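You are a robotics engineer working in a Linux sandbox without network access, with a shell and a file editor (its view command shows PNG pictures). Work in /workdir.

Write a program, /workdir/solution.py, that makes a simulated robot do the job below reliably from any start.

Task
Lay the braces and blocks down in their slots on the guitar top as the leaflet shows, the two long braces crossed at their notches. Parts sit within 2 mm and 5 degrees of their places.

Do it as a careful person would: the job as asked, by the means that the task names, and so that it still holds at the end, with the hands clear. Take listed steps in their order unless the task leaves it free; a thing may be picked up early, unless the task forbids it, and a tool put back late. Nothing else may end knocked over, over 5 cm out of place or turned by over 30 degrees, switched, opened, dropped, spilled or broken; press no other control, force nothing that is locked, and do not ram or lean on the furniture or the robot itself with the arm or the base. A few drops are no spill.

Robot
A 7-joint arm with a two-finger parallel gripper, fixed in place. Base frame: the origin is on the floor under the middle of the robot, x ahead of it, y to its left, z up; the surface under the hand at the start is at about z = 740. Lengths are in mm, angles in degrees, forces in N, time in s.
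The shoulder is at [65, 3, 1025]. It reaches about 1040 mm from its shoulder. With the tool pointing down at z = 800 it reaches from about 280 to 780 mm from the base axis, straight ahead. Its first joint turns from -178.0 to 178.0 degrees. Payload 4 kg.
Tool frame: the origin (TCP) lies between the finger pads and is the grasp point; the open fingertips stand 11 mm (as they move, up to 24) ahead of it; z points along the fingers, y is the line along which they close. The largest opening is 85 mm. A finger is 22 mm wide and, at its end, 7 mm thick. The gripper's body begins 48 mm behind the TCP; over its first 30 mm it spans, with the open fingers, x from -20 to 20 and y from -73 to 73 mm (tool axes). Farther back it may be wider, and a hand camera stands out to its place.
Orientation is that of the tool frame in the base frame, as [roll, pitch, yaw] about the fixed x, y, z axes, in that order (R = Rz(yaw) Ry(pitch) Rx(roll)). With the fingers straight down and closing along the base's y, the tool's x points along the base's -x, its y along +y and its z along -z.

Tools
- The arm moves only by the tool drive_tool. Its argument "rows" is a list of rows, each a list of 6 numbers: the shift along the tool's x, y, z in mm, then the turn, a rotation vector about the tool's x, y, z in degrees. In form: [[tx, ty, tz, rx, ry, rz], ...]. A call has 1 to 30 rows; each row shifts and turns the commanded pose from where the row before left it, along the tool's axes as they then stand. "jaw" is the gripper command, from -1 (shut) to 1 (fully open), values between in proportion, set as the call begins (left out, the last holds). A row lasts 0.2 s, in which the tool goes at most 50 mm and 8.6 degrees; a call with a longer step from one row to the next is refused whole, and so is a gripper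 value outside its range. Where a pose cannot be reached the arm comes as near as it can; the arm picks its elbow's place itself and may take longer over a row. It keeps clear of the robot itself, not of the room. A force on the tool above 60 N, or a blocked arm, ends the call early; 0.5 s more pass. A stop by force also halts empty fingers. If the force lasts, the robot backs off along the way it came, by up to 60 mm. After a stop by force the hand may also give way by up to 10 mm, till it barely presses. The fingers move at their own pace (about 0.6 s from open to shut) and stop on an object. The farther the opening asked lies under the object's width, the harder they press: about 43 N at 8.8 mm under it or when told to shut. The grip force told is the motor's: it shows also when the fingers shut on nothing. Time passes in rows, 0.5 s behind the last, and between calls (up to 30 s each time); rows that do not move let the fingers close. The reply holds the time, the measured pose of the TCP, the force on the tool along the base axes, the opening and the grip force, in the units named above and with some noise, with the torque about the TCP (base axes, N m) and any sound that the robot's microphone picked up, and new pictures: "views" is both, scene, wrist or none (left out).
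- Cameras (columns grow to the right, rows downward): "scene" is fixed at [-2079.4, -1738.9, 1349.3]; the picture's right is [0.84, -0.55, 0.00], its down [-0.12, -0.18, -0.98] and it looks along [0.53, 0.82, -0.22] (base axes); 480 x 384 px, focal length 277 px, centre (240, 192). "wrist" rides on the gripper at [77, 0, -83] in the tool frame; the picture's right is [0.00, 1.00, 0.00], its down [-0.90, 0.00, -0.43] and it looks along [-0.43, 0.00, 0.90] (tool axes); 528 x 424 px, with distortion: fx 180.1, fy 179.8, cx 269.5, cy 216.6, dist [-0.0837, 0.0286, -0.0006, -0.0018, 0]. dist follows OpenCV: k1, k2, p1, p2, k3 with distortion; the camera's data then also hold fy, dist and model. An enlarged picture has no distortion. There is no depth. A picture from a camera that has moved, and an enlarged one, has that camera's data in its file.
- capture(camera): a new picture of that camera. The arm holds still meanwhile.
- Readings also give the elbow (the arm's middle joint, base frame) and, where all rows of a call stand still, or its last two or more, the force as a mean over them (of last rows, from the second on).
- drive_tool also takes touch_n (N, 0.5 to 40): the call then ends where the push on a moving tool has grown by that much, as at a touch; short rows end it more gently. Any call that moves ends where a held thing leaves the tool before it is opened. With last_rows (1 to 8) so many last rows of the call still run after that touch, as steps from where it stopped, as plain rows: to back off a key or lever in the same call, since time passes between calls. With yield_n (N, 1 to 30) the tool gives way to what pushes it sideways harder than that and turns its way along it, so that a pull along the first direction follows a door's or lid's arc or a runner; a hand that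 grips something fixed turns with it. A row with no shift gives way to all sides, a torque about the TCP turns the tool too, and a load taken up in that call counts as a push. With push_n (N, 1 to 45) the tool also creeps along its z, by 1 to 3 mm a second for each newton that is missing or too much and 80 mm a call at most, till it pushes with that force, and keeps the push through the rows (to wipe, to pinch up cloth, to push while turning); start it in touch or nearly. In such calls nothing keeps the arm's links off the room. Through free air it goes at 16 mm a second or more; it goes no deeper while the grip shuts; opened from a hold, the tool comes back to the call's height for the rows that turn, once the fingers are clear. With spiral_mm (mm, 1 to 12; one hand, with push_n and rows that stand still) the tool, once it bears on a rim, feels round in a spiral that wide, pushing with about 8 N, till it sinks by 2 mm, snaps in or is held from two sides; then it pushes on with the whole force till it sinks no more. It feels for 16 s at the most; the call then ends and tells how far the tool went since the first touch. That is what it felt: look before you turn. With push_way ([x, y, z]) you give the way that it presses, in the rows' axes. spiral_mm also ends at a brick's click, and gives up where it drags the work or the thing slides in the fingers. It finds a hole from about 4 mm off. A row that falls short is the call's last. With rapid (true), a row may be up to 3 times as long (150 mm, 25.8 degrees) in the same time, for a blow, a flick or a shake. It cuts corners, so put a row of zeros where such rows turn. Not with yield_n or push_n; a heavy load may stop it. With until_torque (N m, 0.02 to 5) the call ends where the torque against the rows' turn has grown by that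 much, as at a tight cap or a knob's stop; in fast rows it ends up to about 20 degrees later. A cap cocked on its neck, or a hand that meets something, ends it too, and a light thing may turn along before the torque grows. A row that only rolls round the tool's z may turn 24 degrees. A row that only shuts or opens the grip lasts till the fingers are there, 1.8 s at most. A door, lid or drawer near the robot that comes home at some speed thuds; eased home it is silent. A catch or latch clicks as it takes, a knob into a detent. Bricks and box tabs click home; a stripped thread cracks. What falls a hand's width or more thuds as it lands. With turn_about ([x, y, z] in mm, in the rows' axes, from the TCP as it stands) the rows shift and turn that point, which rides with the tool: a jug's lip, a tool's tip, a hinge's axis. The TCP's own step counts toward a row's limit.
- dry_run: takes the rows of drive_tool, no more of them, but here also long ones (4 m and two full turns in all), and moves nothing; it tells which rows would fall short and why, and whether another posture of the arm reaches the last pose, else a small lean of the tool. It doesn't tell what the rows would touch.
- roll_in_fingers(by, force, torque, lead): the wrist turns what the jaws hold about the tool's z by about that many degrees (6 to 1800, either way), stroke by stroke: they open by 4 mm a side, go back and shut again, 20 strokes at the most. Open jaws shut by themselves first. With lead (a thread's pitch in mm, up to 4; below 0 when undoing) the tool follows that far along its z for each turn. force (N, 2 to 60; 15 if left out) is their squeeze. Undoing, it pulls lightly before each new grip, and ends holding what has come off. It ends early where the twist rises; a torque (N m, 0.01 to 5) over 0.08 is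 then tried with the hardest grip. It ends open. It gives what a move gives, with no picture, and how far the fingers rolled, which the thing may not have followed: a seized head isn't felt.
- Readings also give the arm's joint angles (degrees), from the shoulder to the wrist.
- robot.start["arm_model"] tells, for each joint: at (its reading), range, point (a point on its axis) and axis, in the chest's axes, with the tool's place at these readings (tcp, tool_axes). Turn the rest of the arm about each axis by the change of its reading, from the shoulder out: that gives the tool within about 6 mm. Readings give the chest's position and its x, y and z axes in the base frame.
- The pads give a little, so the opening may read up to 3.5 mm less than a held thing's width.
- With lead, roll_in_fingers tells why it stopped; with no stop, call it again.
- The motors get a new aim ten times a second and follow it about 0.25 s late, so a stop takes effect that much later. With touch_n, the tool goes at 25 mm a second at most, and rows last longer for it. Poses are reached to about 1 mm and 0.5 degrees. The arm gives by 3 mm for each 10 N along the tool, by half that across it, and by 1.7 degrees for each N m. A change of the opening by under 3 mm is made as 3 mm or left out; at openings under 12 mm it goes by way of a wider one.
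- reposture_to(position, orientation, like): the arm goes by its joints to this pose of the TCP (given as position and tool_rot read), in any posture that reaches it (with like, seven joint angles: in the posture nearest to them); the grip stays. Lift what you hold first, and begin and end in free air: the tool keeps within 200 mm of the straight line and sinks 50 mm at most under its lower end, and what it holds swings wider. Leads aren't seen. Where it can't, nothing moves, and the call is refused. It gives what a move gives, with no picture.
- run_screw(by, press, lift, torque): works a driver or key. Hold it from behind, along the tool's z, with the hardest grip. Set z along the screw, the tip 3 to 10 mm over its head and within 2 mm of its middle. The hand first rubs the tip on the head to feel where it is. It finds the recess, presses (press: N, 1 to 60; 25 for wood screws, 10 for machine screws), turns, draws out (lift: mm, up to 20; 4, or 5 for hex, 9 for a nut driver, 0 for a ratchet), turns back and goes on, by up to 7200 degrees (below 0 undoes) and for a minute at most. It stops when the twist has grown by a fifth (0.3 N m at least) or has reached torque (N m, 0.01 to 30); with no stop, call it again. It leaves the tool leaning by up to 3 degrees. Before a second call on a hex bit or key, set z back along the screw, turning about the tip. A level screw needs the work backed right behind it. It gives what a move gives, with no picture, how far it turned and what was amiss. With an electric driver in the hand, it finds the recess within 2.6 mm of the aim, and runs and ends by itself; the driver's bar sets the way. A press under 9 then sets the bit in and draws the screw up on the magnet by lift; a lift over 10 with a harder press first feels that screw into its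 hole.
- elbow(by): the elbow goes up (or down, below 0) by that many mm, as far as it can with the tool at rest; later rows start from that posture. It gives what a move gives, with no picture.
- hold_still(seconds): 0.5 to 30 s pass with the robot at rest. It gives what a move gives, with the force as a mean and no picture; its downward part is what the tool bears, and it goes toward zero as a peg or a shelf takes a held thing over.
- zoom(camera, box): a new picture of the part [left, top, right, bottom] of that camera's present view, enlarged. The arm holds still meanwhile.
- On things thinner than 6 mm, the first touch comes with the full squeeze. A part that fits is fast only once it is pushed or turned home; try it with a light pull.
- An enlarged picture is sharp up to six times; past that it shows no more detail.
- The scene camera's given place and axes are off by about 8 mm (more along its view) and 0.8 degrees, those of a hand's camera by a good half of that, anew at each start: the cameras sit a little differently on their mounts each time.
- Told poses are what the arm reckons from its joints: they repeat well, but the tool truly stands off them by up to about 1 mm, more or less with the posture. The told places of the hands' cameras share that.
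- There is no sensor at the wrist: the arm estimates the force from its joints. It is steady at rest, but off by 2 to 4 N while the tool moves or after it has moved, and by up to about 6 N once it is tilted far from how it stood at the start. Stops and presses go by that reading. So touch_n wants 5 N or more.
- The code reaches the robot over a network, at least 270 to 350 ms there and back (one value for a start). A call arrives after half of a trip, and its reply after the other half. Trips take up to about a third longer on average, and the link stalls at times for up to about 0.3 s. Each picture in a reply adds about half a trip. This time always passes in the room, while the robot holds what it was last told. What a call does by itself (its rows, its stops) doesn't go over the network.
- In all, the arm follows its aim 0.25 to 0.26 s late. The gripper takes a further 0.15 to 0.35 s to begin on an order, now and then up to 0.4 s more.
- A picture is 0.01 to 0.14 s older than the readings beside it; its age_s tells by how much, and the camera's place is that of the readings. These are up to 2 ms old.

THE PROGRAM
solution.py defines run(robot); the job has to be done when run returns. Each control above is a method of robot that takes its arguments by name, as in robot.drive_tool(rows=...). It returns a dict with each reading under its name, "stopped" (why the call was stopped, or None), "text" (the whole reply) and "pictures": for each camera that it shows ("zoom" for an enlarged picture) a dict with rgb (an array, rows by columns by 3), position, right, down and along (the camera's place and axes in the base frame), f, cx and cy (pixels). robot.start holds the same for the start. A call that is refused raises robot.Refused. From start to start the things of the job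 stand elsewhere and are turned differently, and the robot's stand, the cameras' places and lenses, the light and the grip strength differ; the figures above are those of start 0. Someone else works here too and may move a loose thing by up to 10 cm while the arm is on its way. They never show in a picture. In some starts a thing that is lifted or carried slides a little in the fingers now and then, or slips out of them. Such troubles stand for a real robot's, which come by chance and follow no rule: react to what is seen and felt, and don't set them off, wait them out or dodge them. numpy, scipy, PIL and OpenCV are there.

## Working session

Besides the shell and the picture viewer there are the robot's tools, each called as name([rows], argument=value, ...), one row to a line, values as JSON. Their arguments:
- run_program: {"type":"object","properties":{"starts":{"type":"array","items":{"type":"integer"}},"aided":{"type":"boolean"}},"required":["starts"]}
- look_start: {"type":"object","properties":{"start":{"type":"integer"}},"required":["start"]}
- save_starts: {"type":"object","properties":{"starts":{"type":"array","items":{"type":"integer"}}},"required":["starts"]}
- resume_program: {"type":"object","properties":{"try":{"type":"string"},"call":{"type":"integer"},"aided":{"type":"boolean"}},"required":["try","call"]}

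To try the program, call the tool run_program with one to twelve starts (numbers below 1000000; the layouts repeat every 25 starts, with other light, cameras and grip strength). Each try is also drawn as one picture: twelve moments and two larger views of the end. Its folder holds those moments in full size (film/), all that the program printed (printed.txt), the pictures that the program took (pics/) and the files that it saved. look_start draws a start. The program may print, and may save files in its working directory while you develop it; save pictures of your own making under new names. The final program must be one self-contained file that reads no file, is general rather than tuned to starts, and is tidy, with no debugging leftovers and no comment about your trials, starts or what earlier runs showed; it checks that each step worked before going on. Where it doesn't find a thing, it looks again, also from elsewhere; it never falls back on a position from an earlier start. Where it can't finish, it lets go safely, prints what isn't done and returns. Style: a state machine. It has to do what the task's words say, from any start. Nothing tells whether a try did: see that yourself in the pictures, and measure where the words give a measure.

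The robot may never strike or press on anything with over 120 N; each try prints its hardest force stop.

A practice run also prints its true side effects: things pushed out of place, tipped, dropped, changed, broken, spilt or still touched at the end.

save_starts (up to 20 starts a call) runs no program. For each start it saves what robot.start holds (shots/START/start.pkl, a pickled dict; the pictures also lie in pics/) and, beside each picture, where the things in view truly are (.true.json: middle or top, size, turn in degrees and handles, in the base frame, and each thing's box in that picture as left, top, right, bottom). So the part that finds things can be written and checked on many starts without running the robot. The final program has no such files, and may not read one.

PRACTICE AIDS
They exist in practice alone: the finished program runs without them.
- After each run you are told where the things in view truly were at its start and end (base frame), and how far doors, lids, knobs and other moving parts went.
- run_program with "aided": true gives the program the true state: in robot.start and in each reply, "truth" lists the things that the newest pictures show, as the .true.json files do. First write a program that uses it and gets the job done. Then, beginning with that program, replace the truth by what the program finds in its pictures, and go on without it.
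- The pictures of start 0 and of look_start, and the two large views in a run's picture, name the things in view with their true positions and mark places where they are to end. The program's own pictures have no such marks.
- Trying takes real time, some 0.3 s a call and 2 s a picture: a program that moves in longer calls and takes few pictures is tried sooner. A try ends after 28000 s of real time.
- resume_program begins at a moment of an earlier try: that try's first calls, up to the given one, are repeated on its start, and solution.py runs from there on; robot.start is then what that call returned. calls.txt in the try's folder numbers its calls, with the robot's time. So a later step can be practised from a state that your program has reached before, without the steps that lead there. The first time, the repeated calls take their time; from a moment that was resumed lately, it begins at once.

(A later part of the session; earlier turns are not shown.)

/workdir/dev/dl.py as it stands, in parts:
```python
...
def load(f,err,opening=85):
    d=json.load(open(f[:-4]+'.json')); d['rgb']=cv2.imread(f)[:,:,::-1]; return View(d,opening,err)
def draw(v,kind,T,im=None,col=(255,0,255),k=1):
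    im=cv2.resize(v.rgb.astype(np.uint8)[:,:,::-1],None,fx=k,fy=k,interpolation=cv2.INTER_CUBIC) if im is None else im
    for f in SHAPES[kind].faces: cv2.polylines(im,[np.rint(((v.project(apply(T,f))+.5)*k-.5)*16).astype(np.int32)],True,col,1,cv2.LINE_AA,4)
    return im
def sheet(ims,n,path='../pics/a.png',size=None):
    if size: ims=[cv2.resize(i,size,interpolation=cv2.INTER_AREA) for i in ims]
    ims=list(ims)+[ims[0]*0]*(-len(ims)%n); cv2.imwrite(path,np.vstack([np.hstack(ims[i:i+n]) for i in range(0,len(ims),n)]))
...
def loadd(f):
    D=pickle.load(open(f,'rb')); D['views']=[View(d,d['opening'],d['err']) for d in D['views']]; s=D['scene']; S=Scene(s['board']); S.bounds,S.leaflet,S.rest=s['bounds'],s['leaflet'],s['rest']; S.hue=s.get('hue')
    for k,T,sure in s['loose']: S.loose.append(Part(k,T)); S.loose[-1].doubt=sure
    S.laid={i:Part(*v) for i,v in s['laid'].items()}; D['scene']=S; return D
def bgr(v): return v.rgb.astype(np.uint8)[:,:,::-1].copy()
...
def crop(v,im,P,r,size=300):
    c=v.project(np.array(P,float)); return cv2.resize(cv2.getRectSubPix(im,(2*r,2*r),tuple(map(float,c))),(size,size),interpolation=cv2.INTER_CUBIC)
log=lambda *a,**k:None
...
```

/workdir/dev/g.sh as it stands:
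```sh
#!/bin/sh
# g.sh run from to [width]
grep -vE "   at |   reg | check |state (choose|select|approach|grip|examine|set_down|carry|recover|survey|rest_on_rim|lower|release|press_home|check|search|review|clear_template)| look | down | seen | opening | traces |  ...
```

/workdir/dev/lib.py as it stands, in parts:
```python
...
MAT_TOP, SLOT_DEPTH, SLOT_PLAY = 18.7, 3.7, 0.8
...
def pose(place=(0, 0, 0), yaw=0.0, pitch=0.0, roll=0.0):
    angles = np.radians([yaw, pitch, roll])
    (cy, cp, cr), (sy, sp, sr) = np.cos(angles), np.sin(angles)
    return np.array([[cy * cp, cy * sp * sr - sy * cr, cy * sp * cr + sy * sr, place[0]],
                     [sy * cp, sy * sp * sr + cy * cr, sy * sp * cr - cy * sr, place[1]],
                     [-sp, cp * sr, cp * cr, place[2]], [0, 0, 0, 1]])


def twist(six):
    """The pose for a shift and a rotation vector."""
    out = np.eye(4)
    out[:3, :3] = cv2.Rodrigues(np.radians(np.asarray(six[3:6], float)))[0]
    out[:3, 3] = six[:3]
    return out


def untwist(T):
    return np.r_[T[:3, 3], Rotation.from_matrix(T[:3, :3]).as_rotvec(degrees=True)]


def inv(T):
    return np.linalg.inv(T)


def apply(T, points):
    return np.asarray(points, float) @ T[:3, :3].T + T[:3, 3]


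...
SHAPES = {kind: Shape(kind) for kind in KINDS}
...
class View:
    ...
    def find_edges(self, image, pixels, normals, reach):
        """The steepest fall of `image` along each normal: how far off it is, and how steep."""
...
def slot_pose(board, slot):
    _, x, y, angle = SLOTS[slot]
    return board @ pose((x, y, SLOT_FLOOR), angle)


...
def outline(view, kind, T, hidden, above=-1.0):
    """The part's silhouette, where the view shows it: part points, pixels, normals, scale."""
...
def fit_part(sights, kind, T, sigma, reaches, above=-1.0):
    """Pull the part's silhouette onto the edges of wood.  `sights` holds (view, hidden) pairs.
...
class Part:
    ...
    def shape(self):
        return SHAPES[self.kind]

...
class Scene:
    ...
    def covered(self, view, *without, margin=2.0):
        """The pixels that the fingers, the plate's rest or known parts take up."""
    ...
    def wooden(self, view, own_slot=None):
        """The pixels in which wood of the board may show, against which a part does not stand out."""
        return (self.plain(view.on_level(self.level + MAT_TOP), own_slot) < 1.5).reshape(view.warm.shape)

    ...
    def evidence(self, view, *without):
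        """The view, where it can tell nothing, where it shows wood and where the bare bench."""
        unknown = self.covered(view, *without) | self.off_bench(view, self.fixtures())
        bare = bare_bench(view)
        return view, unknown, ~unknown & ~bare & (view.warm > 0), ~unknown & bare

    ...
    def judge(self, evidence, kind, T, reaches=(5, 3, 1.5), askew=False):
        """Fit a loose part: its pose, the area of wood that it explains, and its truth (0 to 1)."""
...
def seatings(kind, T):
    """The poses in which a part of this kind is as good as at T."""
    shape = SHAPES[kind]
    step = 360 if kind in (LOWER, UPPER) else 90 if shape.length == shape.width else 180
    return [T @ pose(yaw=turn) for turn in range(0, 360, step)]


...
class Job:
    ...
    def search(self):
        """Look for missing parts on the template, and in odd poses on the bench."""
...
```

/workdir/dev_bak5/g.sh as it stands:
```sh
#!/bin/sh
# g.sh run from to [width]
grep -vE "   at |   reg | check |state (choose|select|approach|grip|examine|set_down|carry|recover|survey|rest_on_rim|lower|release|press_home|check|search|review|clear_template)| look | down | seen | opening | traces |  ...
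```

```bash
cd /workdir/runs; ls 049_start17 | grep -v pkl; ls 049_start17/film; ls 049_start17/pics | tail -5; cat 049_start17/printed.txt | tail -30; cd ../dev; cat dl.py
```

```text
calls.txt
film
film.png
log.txt
pics
printed.txt
solution.py
00_0s.png
01_33s.png
02_85s.png
03_111s.png
04_158s.png
05_197s.png
06_281s.png
07_349s.png
08_485s.png
09_602s.png
10_793s.png
11_839s.png
504_zoom.png
506_zoom.json
506_zoom.png
509_zoom.json
509_zoom.png
All braces and blocks lie in their slots.
from lib import *
import json,glob,pickle
def load(f,err,opening=85):
    d=json.load(open(f[:-4]+'.json')); d['rgb']=cv2.imread(f)[:,:,::-1]; return View(d,opening,err)
def draw(v,kind,T,im=None,col=(255,0,255),k=1):
    im=cv2.resize(v.rgb.astype(np.uint8)[:,:,::-1],None,fx=k,fy=k,interpolation=cv2.INTER_CUBIC) if im is None else im
    for f in SHAPES[kind].faces: cv2.polylines(im,[np.rint(((v.project(apply(T,f))+.5)*k-.5)*16).astype(np.int32)],True,col,1,cv2.LINE_AA,4)
    return im
def sheet(ims,n,path='../pics/a.png',size=None):
    if size: ims=[cv2.resize(i,size,interpolation=cv2.INTER_AREA) for i in ims]
    ims=list(ims)+[ims[0]*0]*(-len(ims)%n); cv2.imwrite(path,np.vstack([np.hstack(ims[i:i+n]) for i in range(0,len(ims),n)]))
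def truth(s):
    th={}
    for c in ('scene','wrist'):
        for t in json.load(open(f'../shots/{s%25}/pics/000_{c}.true.json'))['things']: th[(t['name'],tuple(t['centre']))]=t
    return list(th.values())
def loadd(f):
    D=pickle.load(open(f,'rb')); D['views']=[View(d,d['opening'],d['err']) for d in D['views']]; s=D['scene']; S=Scene(s['board']); S.bounds,S.leaflet,S.rest=s['bounds'],s['leaflet'],s['rest']; S.hue=s.get('hue')
    for k,T,sure in s['loose']: S.loose.append(Part(k,T)); S.loose[-1].doubt=sure
    S.laid={i:Part(*v) for i,v in s['laid'].items()}; D['scene']=S; return D
def bgr(v): return v.rgb.astype(np.uint8)[:,:,::-1].copy()
def edge(im,m,col=(255,0,255)): cv2.drawContours(im,cv2.findContours(m.astype(np.uint8),cv2.RETR_LIST,1)[0],-1,col,1); return im
def crop(v,im,P,r,size=300):
    c=v.project(np.array(P,float)); return cv2.resize(cv2.getRectSubPix(im,(2*r,2*r),tuple(map(float,c))),(size,size),interpolation=cv2.INTER_CUBIC)
log=lambda *a,**k:None
import lib; lib.log=lambda *a,**k: print(*a)
```

```bash
cd /workdir/dev; cat > t52.py <<'E'
from dl import *
import sys,glob
run=sys.argv[1]
for f in sorted(glob.glob(f'../runs/{run}/d*.pkl')):
    D=pickle.load(open(f,'rb'))
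    if D['truth']:
        print(f[-8:-4],[(t['centre'],t['yaw'],t.get('tilt')) for t in D['truth'] if np.hypot(t['centre'][0]-float(sys.argv[2]),t['centre'][1]-float(sys.argv[3]))<12])
E
python3 t52.py 049_start17 350 -27 | grep -v '\[\]' | tail -40; python3 - <<'E'
from dl import *
D=loadd('../runs/049_start17/d034.pkl'); S=D['scene']
for s in range(3,9): print(s,slot_pose(S.board,s)[:3,3].round(1))
E
```

```text
d036 [([350.0, -27.0, 762.0], -42.0, 4)]
d037 [([350.0, -27.0, 762.0], -42.0, 4)]
d038 [([350.0, -27.0, 762.0], -42.0, 4)]
d039 [([350.0, -27.0, 762.0], -42.0, 4)]
d040 [([350.0, -27.0, 762.0], -42.0, 4)]
d041 [([350.0, -27.0, 762.0], -42.0, 4)]
d042 [([350.0, -27.0, 762.0], -42.0, 4)]
d043 [([350.0, -27.0, 762.0], -42.0, 4)]
d044 [([350.0, -27.0, 762.0], -42.0, 4)]
d045 [([350.0, -27.0, 762.0], -42.0, 4)]
d046 [([350.0, -27.0, 762.0], -42.0, 4)]
d047 [([350.0, -27.0, 762.0], -42.0, 4)]
d048 [([350.0, -27.0, 762.0], -42.0, 4)]
d049 [([350.0, -27.0, 762.0], -42.0, 4)]
d050 [([350.0, -27.0, 762.0], -42.0, 4)]
d051 [([350.0, -27.0, 762.0], -42.0, 4)]
d052 [([350.0, -27.0, 762.0], -42.0, 4)]
d053 [([350.0, -27.0, 762.0], -42.0, 4)]
d054 [([350.0, -27.0, 762.0], -42.0, 4)]
d055 [([350.0, -27.0, 762.0], -42.0, 4)]
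d056 [([350.0, -27.0, 762.0], -42.0, 4)]
d057 [([350.0, -27.0, 762.0], -42.0, 4)]
d058 [([350.0, -27.0, 762.0], -42.0, 4)]
d059 [([350.0, -27.0, 762.0], -42.0, 4)]
d060 [([350.0, -27.0, 762.0], -42.0, 4)]
d061 [([350.0, -27.0, 762.0], -42.0, 4)]
d062 [([350.0, -27.0, 762.0], -42.0, 4)]
d063 [([350.0, -27.0, 762.0], -42.0, 4)]
d064 [([350.0, -27.0, 762.0], -42.0, 4)]
d065 [([350.0, -27.0, 762.0], -42.0, 4)]
d066 [([350.0, -27.0, 762.0], -42.0, 4)]
d067 [([350.0, -27.0, 762.0], -42.0, 4)]
d068 [([350.0, -27.0, 762.0], -42.0, 4)]
d069 [([350.0, -27.0, 762.0], -42.0, 4)]
d070 [([350.0, -27.0, 762.0], -42.0, 4)]
d071 [([350.0, -27.0, 762.0], -42.0, 4)]
d072 [([350.0, -27.0, 762.0], -42.0, 4)]
d073 [([350.0, -27.0, 762.0], -42.0, 4)]
d074 [([350.0, -27.0, 762.0], -42.0, 4)]
d075 [([350.0, -27.0, 762.0], -42.0, 4)]
3 [400.5 134.8 754.4]
4 [504.5 134.7 754.4]
5 [381.4  10.9 754.4]
6 [523.4  10.8 754.4]
7 [349.2 -27.  754.4]
8 [555.4 -27.2 754.4]
```

```bash
cd /workdir/dev; awk '$1>=373 && $1<=419' ../runs/049_start17/log.txt | cut -c1-170; python3 - <<'E'
from dl import *
ims=[]
for n in (34,35):
    D=loadd(f'../runs/049_start17/d{n:03d}.pkl'); S=D['scene']
    for v in D['views']:
        P=slot_pose(S.board,7)[:3,3]
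        r=int(v.focal[0]*38/np.linalg.norm(P-v.eye))
        ims.append(crop(v,bgr(v),P+(0,0,4),r,420))
sheet(ims,3)
E
```

```text
 377.1    at [-47, 35, -2, 100, 2, 45, 35] 
 377.1    look [-0.45 -0.17 -0.45] 0.99  #31
 384.1    down [-0.42 -0.02  0.54 -0.   -0.4  -0.33] None 
 384.1 state grip 
 385.9    grip 6.8 35.1 [0.1, 0.1, 0.9] 
 385.9    inhand [0.1  0.03 0.01] 0.83 6.8  #32 truth [ 0.5  0.1 -0.9] 0 tilt 1
 385.9 state carry 
 390.1    at [3, 24, 9, 130, -9, 26, -28] 
 390.1    inhand [0.1  0.03 0.07] 1.0 6.8  #33 truth [-0.1 -1.  -0.8] -0 tilt 1
 390.1    reg [-0.02 -0.29 -0.   -0.   -0.   -0.11] 87 1.0 
 390.1 state rest_on_rim 
 395.3    touch [-0.06  0.98  0.35 -0.1  -0.1  -0.14] [0.2, 0.2, 0.7] 
 395.3 state lower 
 398.7    touch [-0.35 -0.28 -0.4  -0.1  -0.1  -0.14] [-1.0, 0.8, 0.3] 
 398.7 state release 
 401.8 state press_home 
 407.3    touch [ 1.02 -0.36  0.03  0.1  -0.   -0.  ] [-0.3, -0.8, 0.7] 
 409.1 state check 
 409.1    reg [ 0.06  0.12  0.    0.    0.   -0.07] 100 1.0 
 409.1    seen  #34
 409.1    check [ 1.78 -0.03 -0.19] 0.55 wrong 0 138 slot 7 
 409.1 state choose 
 409.1 state inspect 
 412.3    at [28, 16, 26, 134, 6, 29, -78] 
 412.3    reg [-0.13 -0.09 -0.   -0.    0.   -0.01] 507 1.0 
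 418.0    at [-44, 20, -32, 132, 1, 30, 83] 
 418.0    reg [-0.23 -0.03 -0.    0.    0.    0.06] 459 1.0 
 418.0    seen  #35
 418.0    check [ 1.27 -0.3   0.26] 0.96 wrong 0 33 slot 7 
 418.0 state choose 
 418.0 state select 
 418.0 SLOT 8 short brace cost 0.5 [19, 7, 0, 0] lay  [180.  -0.  -0.] 
 418.0 state approach 
```

View /workdir/pics/a.png

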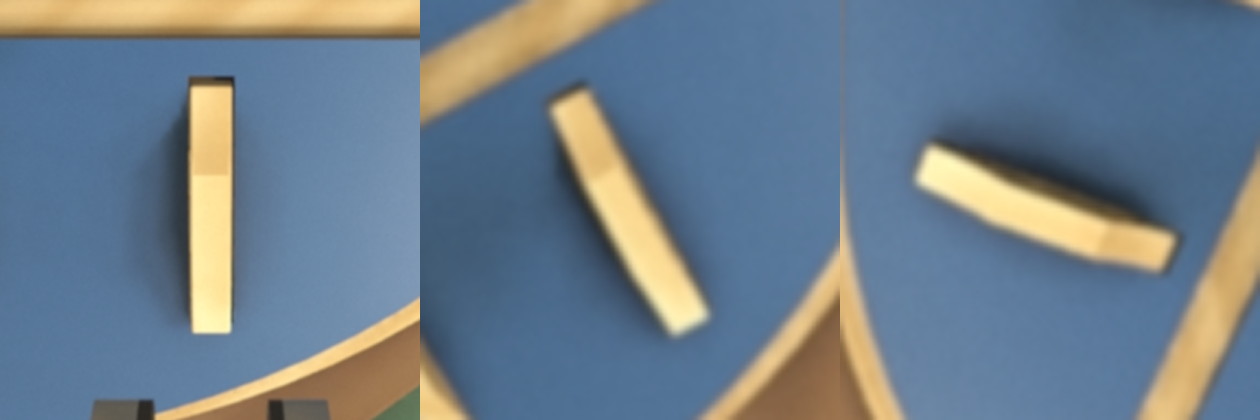

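```bash
cd /workdir/dev; cat > t53.py <<'E'
from dl import *
import sys,glob
np.set_printoptions(suppress=True,precision=1,linewidth=200)
def ends(S,slot,views):
    part=S.laid[slot]
    seat = max(seatings(part.kind, slot_pose(S.board, slot)), key=lambda T: T[:3, 0] @ part.pose[:3, 0])
    sights = [(view, S.covered(view, part, margin=1) | S.wooden(view, slot)) for view in views]
    T, share = fit_part(sights, part.kind, seat, (2, 2, 2, 4, 300/part.shape.length, 2), (3.5,2.5, 1.5, 1), SLOT_DEPTH + 0.2)
    h=part.shape.length/2
    return apply(inv(seat)@T,[(-h,0,0),(h,0,0)]),share,untwist(inv(seat)@T)
for run in sys.argv[1:]:
    for l in open(f'../runs/{run}/log.txt'):
        if ' seen ' in l:
            n=int(l.split('#')[1].split()[0]); D=loadd(f'../runs/{run}/d{n:03d}.pkl'); S=D['scene']
            if len(D['views'])>=5 and len(S.laid)==16:
                R=[ends(S,s,D['views']) for s in S.laid]
                print(run,n,'maxend',np.array([r[0][:,2].max() for r in R])); print('      dx',np.array([r[2][0] for r in R]));print('      roll',np.array([r[2][3] for r in R]))
            elif len(D['views'])==2:
                e,sh,x=ends(S,D['slot'],D['views']) if D['slot'] in S.laid else (np.zeros((2,3)),0,0)
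                print(run,n,'inspect',D['slot'],e[:,2],round(sh,2),x)
E
python3 t53.py 049_start17 049_start0 049_start2 049_start4 049_start13 049_start15 049_start20
```

```text
049_start17 35 inspect 8 [0. 0.] 0 0
049_start17 75 maxend [ 1.3 -0.3 -0.3 -0.5  5.7 -0.4  0.8  2.6  0.6  0.8  1.8  0.6  1.   0.7 -0.1 -1. ]
      dx [-0.1 -0.4  0.1 -0.7 -1.7  0.9  0.2  1.1  0.5  0.2  0.6 -0.6  0.1 -0.2 -0.2 -0.4]
      roll [-0.5 -1.3 -3.4 -1.8 -0.2  0.3  4.3 -0.5 -1.8  0.6 -0.7 -0.3  0.4  2.9 -1.3 -0.6]
049_start0 76 maxend [ 0.5  0.1 -0.6 -0.   7.  -0.3  1.1 -0.4  1.2  0.1  1.2  0.5  0.3  0.9 -0.4 -0.5]
      dx [ 0.5 -0.6  0.   0.3  2.  -0.5 -0.1 -0.8  0.8 -0.3  0.6 -1.   0.  -0.5 -0.1 -0.1]
      roll [-5.6 -1.3  1.7  2.5 -1.3  1.9 -3.4  2.9 -1.   0.3 -1.1  1.  -0.1 -0.8 -0.4  0.4]
049_start2 69 maxend [ 0.9 -0.8 -0.4 -0.6  4.2  0.4  0.1  0.2  0.3  0.5  1.3  0.2  0.5 -0.1  0.5 -0.1]
      dx [-0.5  0.4  0.3  0.2 -0.5  0.8  0.2 -1.2 -0.7  0.7  1.1 -0.4 -0.3  0.5  0.3  0.2]
      roll [ 0.5 -1.  -3.  -0.7 -0.4 -1.4  3.4  0.9  0.7 -0.3 -1.4 -0.6  0.9  3.6 -0.6  0.5]
049_start4 80 maxend [ 0.5  0.4  0.1  0.4  1.9  0.9  0.5  0.2  0.6  0.7  1.   1.7  0.1  0.6 -0.5 -0.9]
      dx [-0.6 -0.2 -0.1 -0.5 -0.7 -0.4  0.  -0.1  0.8 -0.3  0.7  0.8 -0.1 -0.4  0.1  0.2]
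      roll [ 2.4 -0.4  4.3 -1.9  2.1  0.7  1.2  0.9 -0.4  0.1 -0.3 -0.4  0.3  1.3 -0.9  0.6]
049_start13 65 inspect 13 [0. 0.] 0 0
049_start13 95 maxend [ 0.1 -0.7 -0.2  0.2  3.2  0.6 -0.3  0.6 -0.1  0.   0.4  0.2  0.3 -0.3  0.4 -0.2]
      dx [-0.2 -0.6  0.3  0.7  0.6 -0.3 -0.1  0.5 -0.9  0.3 -0.5 -0.5  0.2 -0.1  0.1  0.5]
      roll [ 0.1 -0.7 -1.7  0.8  1.   1.6  0.7  0.8  0.3 -0.5  0.7 -0.2 -0.1  0.3  0.7  0.6]
049_start15 68 maxend [ 0.9  0.4  0.   0.4  6.8  0.4  1.3 -0.4  0.5  0.9  1.2  0.9  0.3  1.  -0.7  0. ]
      dx [ 0.3 -0.8  0.2 -0.4 -1.6 -0.6 -0.5 -0.1  0.3  0.7  0.7 -0.9  0.1  0.1 -0.1  0.2]
      roll [-6.2  1.7  2.2 -2.6  0.9  0.6  2.7 -3.  -1.3 -0.8 -0.5 -0.5  0.2  0.5 -1.   0.5]
049_start20 72 maxend [-0.1 -0.6 -0.1 -0.6  0.6 -0.1  0.3  0.8  0.3  0.1  1.2  0.8  0.1  0.1  0.1 -0.5]
      dx [-0.3 -0.6 -0.1  0.1 -0.7 -0.4  0.2  0.2 -0.1 -0.3 -0.5  0.2  0.3 -0.2 -0.4 -0.4]
      roll [-1.8 -1.1 -4.4 -2.  -0.2  1.8  2.1  0.5 -1.7  0.1  1.1 -0.3  0.5  0.  -0.7 -0.3]
```

```bash
cd /workdir/dev; cat > t54.py <<'E'
from dl import *
import sys
sys.argv=sys.argv[:1]
from t53 import ends
ims=[]
for run,n,slot in (('049_start0',76,4),('049_start17',75,7)):
    D=loadd(f'../runs/{run}/d{n:03d}.pkl'); S=D['scene']; part=S.laid[slot]
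    e,sh,x=ends(S,slot,D['views'])
    seat = max(seatings(part.kind, slot_pose(S.board, slot)), key=lambda T: T[:3, 0] @ part.pose[:3, 0])
    print(e,sh,x)
    for v in D['views']:
        P=seat[:3,3]; r=int(v.focal[0]*38/np.linalg.norm(P-v.eye))
        im=bgr(v); hid=S.covered(v, part, margin=1) | S.wooden(v, slot)
        im[hid]=im[hid]*0.6
        pts,pix,nrm,z=outline(v,part.kind,seat@twist(x),hid,SLOT_DEPTH+.2)
        for p in pix: im[int(round(p[1])),int(round(p[0]))]=(255,0,255)
        ims.append(crop(v,im,P+(0,0,4),r,280))
sheet(ims,5)
D=loadd('../runs/049_start17/d035.pkl'); print(ends(D['scene'],7,D['views']))
E
python3 t54.py
```

```text
[[-20.9   0.7   7. ]
 [ 24.8   0.8   1.8]] 1.0 [ 2.   0.7  4.4 -1.3  6.4  0.2]
[[-21.8   0.    0.9]
 [ 24.1   0.5   2.6]] 1.0 [ 1.1  0.2  1.7 -0.5 -2.   0.5]
(array([[-22.6,  -0.4,   0.8],
       [ 23.2,  -0.4,   5.4]]), 1.0, array([ 0.3, -0.4,  3.1,  0.8, -5.7,  0.1]))
```

View /workdir/pics/a.png

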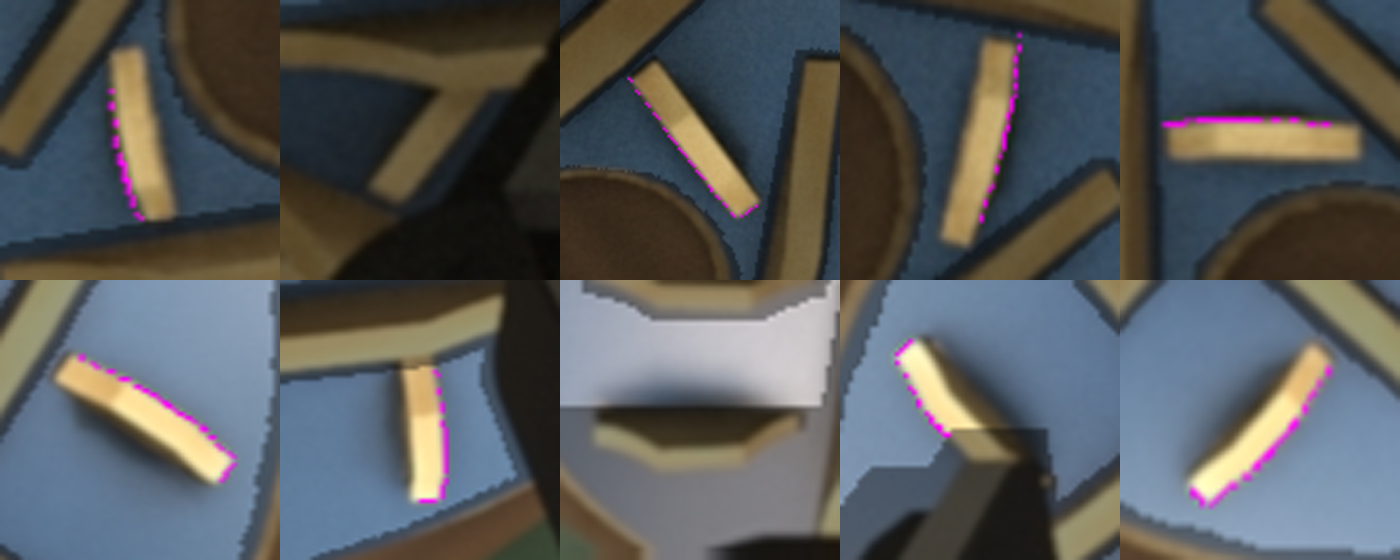

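```bash
cd /workdir/dev; cat > t55.py <<'E'
import glob,re,collections,sys
import numpy as np
rows=[]
for f in sorted(glob.glob('../runs/04[0-9]_start*/log.txt')+glob.glob('../runs/05[0-9]_start*/log.txt')):
    kind=None; st=None; seq=[]; yaw=None
    for l in open(f):
        m=re.search(r'SLOT (\d+) (.*?) cost.*lay\s+\[\s*(\S+)',l)
        if m: slot=int(m[1]); kind=m[2]; yaw=abs(float(m[3]))>90
        m=re.search(r' state (\w+)',l)
        if m:
            if st=='lower': low=seq
            if st=='press_home' and kind: rows.append((f.split('/')[2],slot,kind,yaw,low,seq))
            st=m[1]; seq=[]
        m=re.search(r' touch \[(.*?)\]',l)
        if m: seq.append(round(-float(m[1].split()[2]),1))
c=collections.Counter((r[2],len(r[4])>1) for r in rows); print(c)
for r in rows:
    if (len(r[4])>1 or len(r[5])>1) and r[2]!='bridge plate' and 'upper' not in r[2]: print(*r)
E
python3 t55.py | cut -c1-200 | tail -75
```

```text
Counter({('short brace', False): 52, ('short brace', True): 30, ('tone bar', False): 27, ('thick brace', False): 15, ('long lower brace', False): 12, ('flat strip', False): 12, ('bridge plate', False)
047_start0 11 tone bar False [1.9, 1.8, 2.6, -0.6] [-0.3]
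047_start1 9 thick brace False [2.8, 1.9, 1.8, -0.5] [0.0]
047_start17 9 thick brace False [1.9, 2.1, 2.0, 0.2] [0.0]
049_start0 5 short brace False [3.3, 1.2, 1.2, -0.9] [-0.4]
049_start0 12 long lower brace True [2.6, 2.5, 1.3, 1.4, 2.4, 2.4, 1.1, 1.2, 0.1] [-0.4]
049_start1 3 short brace True [1.9, 1.0, 0.7] [2.5, 2.4, 2.6, 2.3, 2.3]
049_start1 3 short brace False [1.3, 1.6, 0.9, 0.0] [-0.3]
049_start1 4 short brace True [3.8, -0.3] [0.1]
049_start12 3 short brace False [2.6, 1.3, 1.0, -1.0] [-0.2]
049_start12 4 short brace True [3.4, 1.7, 1.7, 1.6, 3.9, -0.1] [1.9, 1.9, 1.9, 1.9, 1.9]
049_start12 4 short brace True [6.0, 5.8, 4.8, 4.5, 5.6, 5.5, 5.3, 5.6, 4.3, 4.2, 5.3, 5.6, 3.8, 3.6, 5.0, 1.6, -0.7] [-0.9]
049_start13 12 long lower brace False [2.7, -2.2] [2.1, 2.1, 0.2]
049_start15 1 square cleat True [2.9, -0.1] [-0.4]
049_start15 4 short brace True [3.5, -0.1] [-0.2]
049_start15 6 short brace False [3.2, 1.3, 1.5, 1.2, 1.0, -0.8] [-0.1]
049_start16 1 square cleat True [2.2, 1.3, 2.1, 1.6, 1.8, 1.4, 1.1, 0.8] [4.0, 3.9, 0.3]
049_start16 3 short brace False [3.7, 3.3, 3.0, 2.8, 2.9, 2.8, 2.4, 0.7] [2.4, 2.4, 2.3, 2.5, 2.3]
049_start16 3 short brace False [3.7, 3.3, 3.0, 2.8, 2.9, 2.8, 2.4, 0.7] [2.4, 2.4, 2.5, 2.5, 2.7]
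049_start16 3 short brace True [3.3, 2.9, 1.0, 0.9, 0.5] [2.4, 2.4, 2.6, 0.1]
049_start16 4 short brace False [3.1, 1.4, 1.3, 1.2, 1.5, 1.5, 1.4, 1.3, 0.8] [2.7, 2.7, 2.7, 0.3]
049_start16 5 short brace True [3.4, 3.0, 2.9, 2.0] [2.5, 2.4, 2.4, 2.8, 2.8]
049_start16 5 short brace True [3.4, 1.4, 1.4, 1.3, 1.3, 1.0, 1.1, 1.0, 1.2, 1.1, 1.2, 1.1, 0.9, 0.8] [2.7, 2.6, 2.4, 2.5, 2.6]
049_start16 5 short brace True [0.3] [2.7, 2.6, 2.5, 2.6, 2.7]
049_start16 5 short brace True [0.3] [2.6, 2.6, 2.6, 2.5, 2.6]
049_start16 5 short brace True [3.1, 1.1, 1.3, 1.2, 1.2, 1.0, 1.1, 1.0, 1.1, 1.0, 1.0, 0.9, 0.7] [2.4, 2.3, 2.7, 2.5, 2.9]
049_start16 5 short brace True [2.8, 1.0, 1.2, 1.1, 1.1, 1.0, 4.4, 0.7] [2.6, 2.6, 2.6, 2.7, 2.5]
049_start16 5 short brace True [3.3, 1.2, 1.5, 1.3, 1.0, 0.9, 4.4, 2.2, 2.2, 2.1, 2.0, -0.1] [2.5, 2.4, 2.7, 2.5, 2.5]
049_start17 4 short brace True [3.4, 1.4, 1.8, 1.6, 1.2, -0.7] [0.1]
049_start17 5 short brace True [3.2, 1.4, 1.5, 1.3, 1.2, 0.4] [-0.1]
049_start19 3 short brace False [1.3, 0.2] [2.6, 2.8, 2.6, 2.8, 2.6]
049_start19 5 short brace False [3.6] [2.5, 2.5, 2.6, 2.6, 2.9]
049_start19 5 short brace False [3.6] [2.8, 2.8, 2.7, 2.7, 2.7]
049_start19 7 short brace True [1.3, 0.1] [2.8, 2.7, 2.9, 2.8, 2.8]
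049_start19 7 short brace True [1.4, -0.0] [2.7, 2.2, 0.3]
049_start2 3 short brace False [3.5, 3.5, 0.4] [-0.0]
049_start2 5 short brace True [3.1, 1.2, 1.3, 1.3, 1.1, -0.3] [0.1]
049_start20 3 short brace False [3.4, 1.0, 1.0, -0.6] [-0.1]
049_start4 3 short brace True [3.2, 1.3, 1.3, 0.8] [2.6, 2.7, 2.9, 2.6, 2.6]
049_start4 3 short brace False [3.3, 3.2, 0.1] [0.3]
049_start4 5 short brace False [3.1, 2.9, -0.1] [0.4]
049_start4 7 short brace False [3.6, 0.6] [2.8, 2.7, 0.6]
049_start4 10 tone bar True [1.3, -0.1] [0.2]
049_start4 11 tone bar True [1.5, -0.9] [0.2]
```

```bash
cd /workdir/dev; cat > t56.py <<'E'
import glob,re,collections,sys
import numpy as np
np.set_printoptions(suppress=True,precision=2,linewidth=200)
R=collections.defaultdict(list); F=collections.defaultdict(list)
for f in sorted(glob.glob('../runs/0[2-5][0-9]_start*/log.txt')):
    if 'start16' in f: continue
    kind=None; st=None; seq=[]; yaw=None; rec={}
    for l in open(f):
        m=re.search(r'SLOT (\d+) (.*?) cost.*lay\s+\[\s*(\S+)',l)
        if m: slot=int(m[1]); kind=m[2]; sg=-1 if abs(float(m[3]))>90 else 1
        m=re.search(r' state (\w+)',l)
        if m:
            if st=='lower' and kind and seq:
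                rec[slot]=(kind,sg,seq); F[kind].append((f[8:11],len(seq)>1,seq[0][0],seq[0][1]))
            st=m[1]; seq=[]
        m=re.search(r' touch \[(.*?)\]',l)
        if m: seq.append([float(v) for v in m[1].split()[:3]])
        m=re.search(r' check \[(.*?)\].*slot (\d+)',l)
        if m and st in('review','check') and int(m[2]) in rec:
            k,g,s=rec[int(m[2])]; v=[float(x) for x in m[1].split()]
            if len(s)==1: R[k,st].append((g*v[0],-g*v[1],s[0][0],s[0][1]))
for k in sorted(R): a=np.array(R[k]); print(k,len(a),'mean',a.mean(0),'sd',a.std(0),'corr',np.corrcoef(a[:,0],a[:,2])[0,1].round(2),np.corrcoef(a[:,1],a[:,3])[0,1].round(2))
for k in F:
    a=np.array([r[1:] for r in F[k]],float); print(k,len(a),'fail',a[:,0].mean().round(2),'xy ok',a[a[:,0]==0,1:].mean(0),'xy fail',a[a[:,0]==1,1:].mean(0) if a[:,0].any() else '')
c=collections.Counter((r[0],r[1]) for r in F['short brace']); print(sorted(c.items()))
print(np.array([r[2:] for r in F['short brace'] if r[1]]).T)
E
python3 t56.py
```

```text
('bridge plate', 'check') 37 mean [ 0.2   0.02  0.18 -0.15] sd [0.25 0.06 0.4  0.33] corr 0.25 -0.38
('bridge plate', 'review') 44 mean [-0.08  0.21  0.23 -0.17] sd [0.16 0.14 0.4  0.29] corr 0.33 0.05
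('flat strip', 'check') 39 mean [ 0.36 -0.07 -0.02  0.01] sd [0.39 0.16 0.39 0.26] corr 0.33 0.54
('flat strip', 'review') 49 mean [ 0.01  0.04 -0.04  0.06] sd [0.36 0.23 0.36 0.26] corr 0.62 0.5
('long lower brace', 'check') 24 mean [-0.15  0.41 -0.11  0.06] sd [0.3  0.44 0.33 0.37] corr 0.1 0.61
('long lower brace', 'review') 52 mean [ 0.    0.99 -0.1   0.08] sd [0.28 0.89 0.26 0.28] corr 0.24 0.25
('long upper brace', 'check') 10 mean [-0.09  0.   -0.03  0.09] sd [0.29 0.38 0.41 0.22] corr 0.54 0.65
('long upper brace', 'review') 11 mean [-0.13 -0.14  0.    0.12] sd [0.32 0.38 0.41 0.23] corr 0.42 0.5
('neck block', 'check') 18 mean [ 0.07 -0.71 -0.3   0.12] sd [0.52 0.32 0.47 0.3 ] corr 0.36 0.27
('neck block', 'review') 18 mean [-0.05 -0.49 -0.3   0.12] sd [0.39 0.31 0.47 0.3 ] corr 0.71 0.41
('short brace', 'check') 125 mean [ 0.16 -0.04  0.15 -0.05] sd [0.4  0.35 0.4  0.33] corr 0.39 -0.22
('short brace', 'review') 152 mean [-0.4   0.09  0.21 -0.01] sd [0.4  0.4  0.43 0.31] corr 0.28 0.08
('square cleat', 'check') 35 mean [ 0.33 -0.06  0.05  0.04] sd [1.09 0.39 0.37 0.31] corr -0.0 -0.02
('square cleat', 'review') 43 mean [0.05 0.05 0.1  0.01] sd [0.38 0.74 0.35 0.3 ] corr 0.09 -0.22
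('tail block', 'check') 18 mean [ 0.51  0.3  -0.01  0.01] sd [0.35 0.33 0.4  0.25] corr 0.26 0.19
('tail block', 'review') 19 mean [-0.02  0.69 -0.02 -0.01] sd [0.34 0.33 0.39 0.25] corr 0.25 0.09
('thick brace', 'check') 30 mean [ 0.16  0.16 -0.14  0.02] sd [0.3  0.22 0.34 0.3 ] corr 0.32 0.17
('thick brace', 'review') 64 mean [ 0.12  0.37 -0.12 -0.19] sd [0.28 0.25 0.32 0.35] corr 0.68 -0.4
('tone bar', 'check') 54 mean [ 0.13 -0.03  0.19 -0.12] sd [0.43 0.24 0.34 0.26] corr 0.33 0.33
('tone bar', 'review') 114 mean [-0.05  0.02  0.29 -0.05] sd [0.31 0.33 0.39 0.23] corr 0.25 -0.2
flat strip 39 fail 0.0 xy ok [-0.02  0.01] xy fail 
square cleat 37 fail 0.05 xy ok [0.05 0.04] xy fail [-0.03 -0.37]
bridge plate 38 fail 0.0 xy ok [ 0.18 -0.18] xy fail 
short brace 188 fail 0.31 xy ok [ 0.14 -0.06] xy fail [-0.02 -0.02]
thick brace 33 fail 0.09 xy ok [-0.14  0.02] xy fail [0.05 0.11]
tone bar 58 fail 0.07 xy ok [ 0.19 -0.12] xy fail [-0.43 -0.22]
long lower brace 26 fail 0.08 xy ok [-0.11  0.06] xy fail [ 0.53 -0.3 ]
long upper brace 81 fail 0.88 xy ok [-0.03  0.09] xy fail [0.22 0.07]
tail block 18 fail 0.0 xy ok [-0.01  0.01] xy fail 
neck block 18 fail 0.0 xy ok [-0.3   0.12] xy fail 
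[(('025', False), 8), (('025', True), 4), (('026', False), 41), (('026', True), 14), (('028', False), 1), (('030', False), 31), (('030', True), 19), (('049', False), 49), (('049', True), 21)]
[[ 0.09 -0.18 -0.8   0.48 -0.07 -0.04  1.18 -0.42  0.79  1.17 -0.4  -0.29 -0.03 -0.02  0.76 -0.6  -0.35  0.22 -0.21 -0.03  0.16 -0.44 -0.3  -0.89 -0.51 -0.55 -0.31 -0.25 -0.14 -0.06 -0.35  0.07
   0.16  0.7   0.69  0.56 -0.23 -0.07  0.01  0.16 -0.04 -0.25 -0.45 -0.05  0.02  1.02 -0.44 -0.07 -0.15 -0.13  0.47 -0.52 -0.24 -0.19 -0.38 -0.42  0.72  0.16]
 [-0.5  -0.37 -0.1  -0.12  0.17 -0.43  0.16  0.59  0.05  0.25  0.18 -0.06 -0.33 -0.76  0.2   0.02  0.26 -0.29 -0.18  0.14  0.02 -0.51 -0.54  0.57  0.58 -0.14  0.1  -0.4  -0.3   0.1   0.1   0.06
  -0.63  0.05  0.19  0.51 -0.27 -0.43 -0.28  0.26 -0.13  0.12  0.4   1.12 -0.31  0.23 -0.37 -0.36 -0.16  0.1   0.46  0.04 -0.02  0.03 -0.78  0.06 -0.28  0.54]]
```

```bash
cd /workdir/dev; cat > t57.py <<'E'
from dl import *
import sys,re
np.set_printoptions(suppress=True,precision=2,linewidth=200)
ims=[]; res=collections.defaultdict(list)
for run in ('049_start17','049_start2','049_start0','049_start15','049_start20','049_start4'):
    for l in open(f'../runs/{run}/log.txt'):
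        if ' look ' in l:
            n=int(l.split('#')[1].split()[0]); D=loadd(f'../runs/{run}/d{n:03d}.pkl'); S=D['scene']; v=D['views'][0]
            k=D['kind']; part=min(S.loose,key=lambda p:np.abs(p.pose-D['pose']).sum())
            if part.pose[2,2]<0.99: continue
            ev=S.evidence(v,part); T,_,tr=S.judge([ev],k,part.pose)
            pts,pix,nrm,zoom=outline(v,k,T,ev[1]); off,st=v.find_edges(v.contrast,pix,nrm,np.maximum(1.5*zoom,2))
            h=SHAPES[k].length/2; e=np.abs(pts[:,0])>h-0.01
            tx=apply(inv(v.tool)@T,pts)[:,0]
            a=e&(tx>0); b=e&(tx<0); s=np.abs(pts[:,0])<h-1
            if a.any() and b.any(): res[k].append([np.median((off/zoom)[m]) for m in (a,b,s)])
        if ' inhand ' in l and run=='049_start17':
            n=int(l.split('#')[1].split()[0]); D=loadd(f'../runs/{run}/d{n:03d}.pkl'); S=D['scene']; v=D['views'][0]
            if D['kind']=='short brace' and len(ims)<8:
                T=v.tool@D['held']; P=apply(v.tool,(15,0,22)); r=int(v.focal[0]*14/np.linalg.norm(P-v.eye))
                ims.append(crop(v,draw(v,'short brace',T) if len(ims)%4>1 else bgr(v),P,r,340))
for k in res: print(k,len(res[k]),np.median(res[k],0),np.std(res[k],0))
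sheet(ims,4)
E
python3 t57.py
```

```text
Traceback (most recent call last):
  File "/workdir/dev/t57.py", line 12, in <module>
    pts,pix,nrm,zoom=outline(v,k,T,ev[1]); off,st=v.find_edges(v.contrast,pix,nrm,np.maximum(1.5*zoom,2))
                                                  ~~~~~~~~~~~~^^^^^^^^^^^^^^^^^^^^^^^^^^^^^^^^^^^^^^^^^^^
  File "/workdir/dev/lib.py", line 340, in find_edges
    span = float(np.max(reach)) + 3
                 ~~~~~~^^^^^^^
ValueError: zero-size array to reduction operation maximum which has no identity
```

View /workdir/pics/a.png

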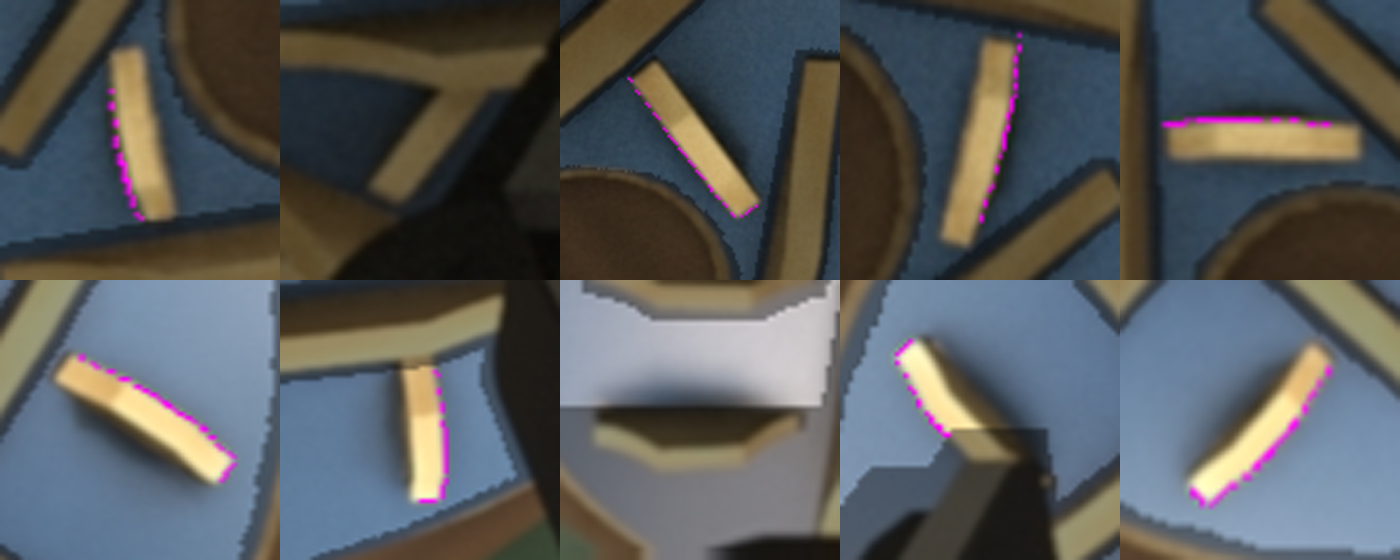

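```bash
cd /workdir/dev; sed -i 's/pts,pix,nrm,zoom=outline(v,k,T,ev\[1\]); off/pts,pix,nrm,zoom=outline(v,k,T,ev[1])\n            if not len(pts): continue\n            off/' t57.py; python3 t57.py
```

```text
flat strip 8 [-0.12 -0.44  0.12] [0.05 0.18 0.06]
square cleat 7 [-0.17 -0.22 -0.06] [0.04 0.06 0.05]
bridge plate 6 [-0.24 -0.58 -0.07] [0.06 0.13 0.01]
short brace 41 [-0.09 -0.2   0.1 ] [0.05 0.27 0.07]
thick brace 7 [-0.06 -0.28  0.28] [0.03 0.19 0.1 ]
tone bar 13 [-0.1  -0.3   0.21] [0.05 0.22 0.14]
tail block 7 [-0.11 -0.62 -0.06] [0.01 0.07 0.01]
neck block 6 [-0.17 -0.49 -0.11] [0.05 0.15 0.03]
long lower brace 3 [-0.07 -0.5   0.34] [0.01 0.21 0.09]
long upper brace 2 [-0.01 -0.2   0.54] [0.03 0.12 0.01]
```

View /workdir/pics/a.png

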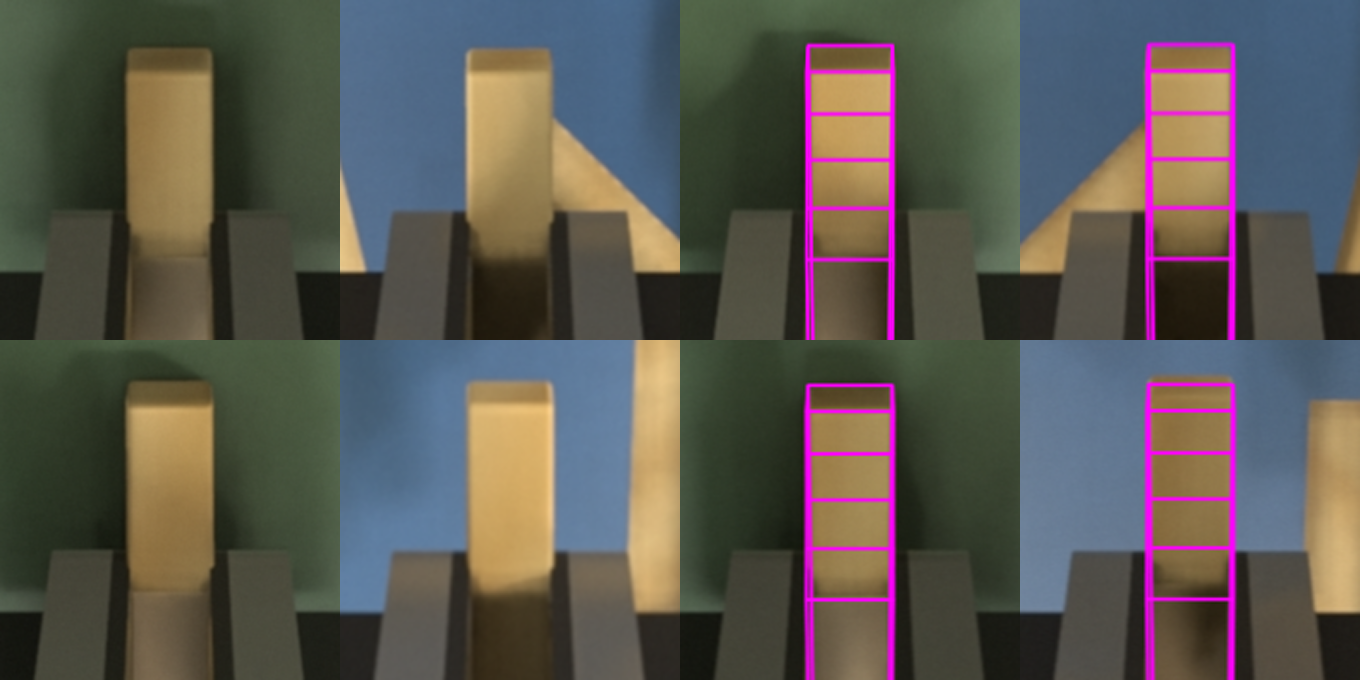

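```bash
cd /workdir/dev; ./h.sh 049_start19 170 2000 | sed 's/ ih #[0-9]* \[[^]]*\]\( -\?[0-9]* tilt [01]\)\?//g' | cut -c1-260
```

```text
 |survey
200 found 14 [] #10 |search round #12 strays 1275 [squar, 3538, 0.97, squa
242 clear square cleat [-71. -173. 20. 3. 5. 27] [29. 17. 0. 0] look 1.0 #13 grip 16.8 |set_down 0.7
272 examined [square cleat, [0, 0, 1], [0, 0, -0]] #14 |review ok
296 SLOT 1 square cleat cost 0.2 [29, 17, 0, 0] lay [-180. -0. 0] look 0.98 #16 grip 16.8 |rim -0.0 |lower -0.2 |home 0.1 ok
333 SLOT 2 bridge plate cost 2.9 [34, 22, 0, 0] lay [0. -0. 0] look 0.98 #20 grip 22.0 |lower 2.5 |home 0.3 ok
367 SLOT 3 short brace cost 0.5 [19, 7, 0, 0] lay [0. -0. 0] look 0.99 #24 grip 6.8 |rim -0.2 |lower 1.3 0.2 |home 2.6 2.8 2.6 2.8 2.6 round #27 strays 382 [short, 1115, 0.87, short
454 clear short brace [-52. 99. 16. -7. 4. 88] [19. 7. 0. 0] look 1.0 #28 grip 6.8 |set_down -2.8
487 examined [short brace, [0, 0, 1], [-1, 0, -0]] #29 |review ok ok ok
513 SLOT 3 short brace cost 0.5 [19, 7, 0, 0] lay [-0. 0. 0] look 0.99 #31 grip 6.8 |rim -0.2 |lower 0.4 |home 0.1 ok
553 SLOT 4 short brace cost 0.5 [19, 7, 0, 0] lay [0. 0. -0] look 1.0 #35 grip 6.8 |rim 6.2
577 TROUBLE nothing was felt |survey
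611 found 11 [] #38 |search round #40 strays 925 [short, 1625, 0.95, short
652 clear short brace [48. 103. 19. 0. 1. 89] [19. 7. 0. 0] look 1.0 #41 grip 6.8 |set_down -0.0
691 examined [short brace, [0, 0, 1], [0, -2, -0]] #42 |review ok ok ok ok
713 SLOT 4 short brace cost 0.5 [19, 7, 0, 0] lay [-0. 0. 0] look 1.0 #44 grip 6.8 |rim -0.7 |lower 0.3 |home 0.1 ok
757 SLOT 5 short brace cost 0.4 [19, 7, 0, 0] lay [0. 0. -0] look 0.99 #48 grip 6.8 |rim 2.4 -4.3 |lift_off |rim 0.1 |lower 3.6 |home 2.5 2.5 2.6 2.6 2.9 round #52 strays 12 [short, 565, 0.78, short, 
848 clear short brace [-74. -19. 17. 1. 6. -41] [19. 7. 0. 0] |home 2.8 2.8 2.7 2.7 2.7 round #53 strays 13 [short, 653, 0.81, short, 
902 clear short brace [-74. -18. 17. 3. 5. -42] [19. 7. 0. 0] look 1.0 #54 grip 6.8 |set_down
919 TROUBLE stopped in row 10: the held thing left the tool |survey
953 found 11 [short 0.00] #55
963 examined [short brace, [0, -1, -0], [2, 2, -0]] #56 |review ok ok ok ok ok
986 SLOT 5 short brace cost 0.7 [19, 7, 6, 0] lay [0. 6. -0] look 0.99 #58 grip 6.8 |rim -0.4 |lower 0.2 |home 0.1 ok
1028 SLOT 6 short brace cost 1.8 [19, 7, 12, 0] lay [-0. 12. 0] look 0.99 #62 grip 6.8 |rim -0.5 |lower 0.2 |home 0.1 ok
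1068 SLOT 7 short brace cost 7.4 [12, 7, 0, 0] lay [180. 0. -0] look 0.99 #66 grip 6.8 |rim 0.1 |lower 1.3 0.1 |home 2.8 2.7 2.9 2.8 2.8 round #69 strays 17 [short, 602, 0.79, short, 
1149 clear short brace [-107. -56. 17. 6. -3. 138] [19. 7. 0. 0] look 1.0 #70 grip 6.8 |set_down -2.9
1180 examined [short brace, [0, 0, 1], [1, 0, -0]] #71 |review ok ok ok ok ok ok ok
1202 SLOT 7 short brace cost 0.2 [19, 7, 0, 0] lay [180. 0. 0] look 0.99 #73 grip 6.8 |rim -0.1 |lower 1.4 -0.0 |home 2.7 2.2 0.3 ok |stand_up look 0.99 #77 grip 46.0 |set_down 0.0
1280 examined [short brace, [0, 0, 1], [1, -1, 0]] #78
1280 SLOT 8 short brace cost 0.3 [19, 7, 0, 0] lay [0. -0. 0]
1280 TROUBLE no free way
1294 SLOT 8 short brace cost 1.7 [19, 7, -12, 0] lay [0. -12. 0] look 0.99 #79 grip 7.2
1311 TROUBLE stopped in row 8: the held thing left the tool |survey
1342 found 8 [short 0.00, tail b 0.00] #81
1353 examined [short brace, [0, 1, -0], [-1, 1, -0]] #82
1361 examined [tail block, [0, -1, 0], [1, 0, -0]] #83 |stand_up look 0.98 #84 grip 46.0 |set_down 0.4
1396 examined [short brace, [0, -1, -0], [-10, -10, -2]] #85 |stand_up look 0.99 #86 grip 46.0 |set_down 0.4
1432 examined [short brace, [0, 0, 1], [-1, 0, 0]] #87
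1432 SLOT 8 short brace cost 0.3 [19, 7, 0, 0] lay [-0. -0. 0]
1432 TROUBLE no free way
1446 SLOT 8 short brace cost 1.7 [19, 7, -12, 0] lay [0. -12. 0] look 1.0 #88 grip 7.2 |rim -0.2 |lower 0.3 |home 0.1 ok
1488 SLOT 9 thick brace cost 2.1 [24, 12, 0, 0] lay [-0. 0. 0] look 1.0 #92 grip 12.0 |rim 0.0 |lower -0.0 |home 0.1 ok
1525 SLOT 10 tone bar cost 0.4 [20, 8, 0, 0] lay [0. -0. 0] look 1.0 #96 grip 8.0 |rim -0.2 |lower 0.3 |home 0.0 ok
1564 SLOT 11 tone bar cost 0.7 [20, 8, 0, 0] lay [180. 0. 0] look 1.0 #100 grip 8.0 |rim -0.2 |lower 0.2 |home 0.2 ok |read_notch
1607 notch [0.64 0.14 0.05 0.01] #104
1607 SLOT 12 long lower brace cost 1.5 [21, 9, 0, 0] lay [180. 0. 0] look 1.0 #105 grip 8.8 |rim -0.0 |lower 0.2 |home 0.1 ok |read_notch
1648 notch [0.04 0.13 0.12 0.67] #109
1648 SLOT 13 long upper brace cost 1.9 [21, 9, 0, 0] lay [-0. -0. -0] look 1.0 #110 grip 9.2 |cross -0.4
1683 cross [0.67 -0.28 0.4 -0.3 -0.2 0.37] |swing_in -0.7 |home 0.0
```

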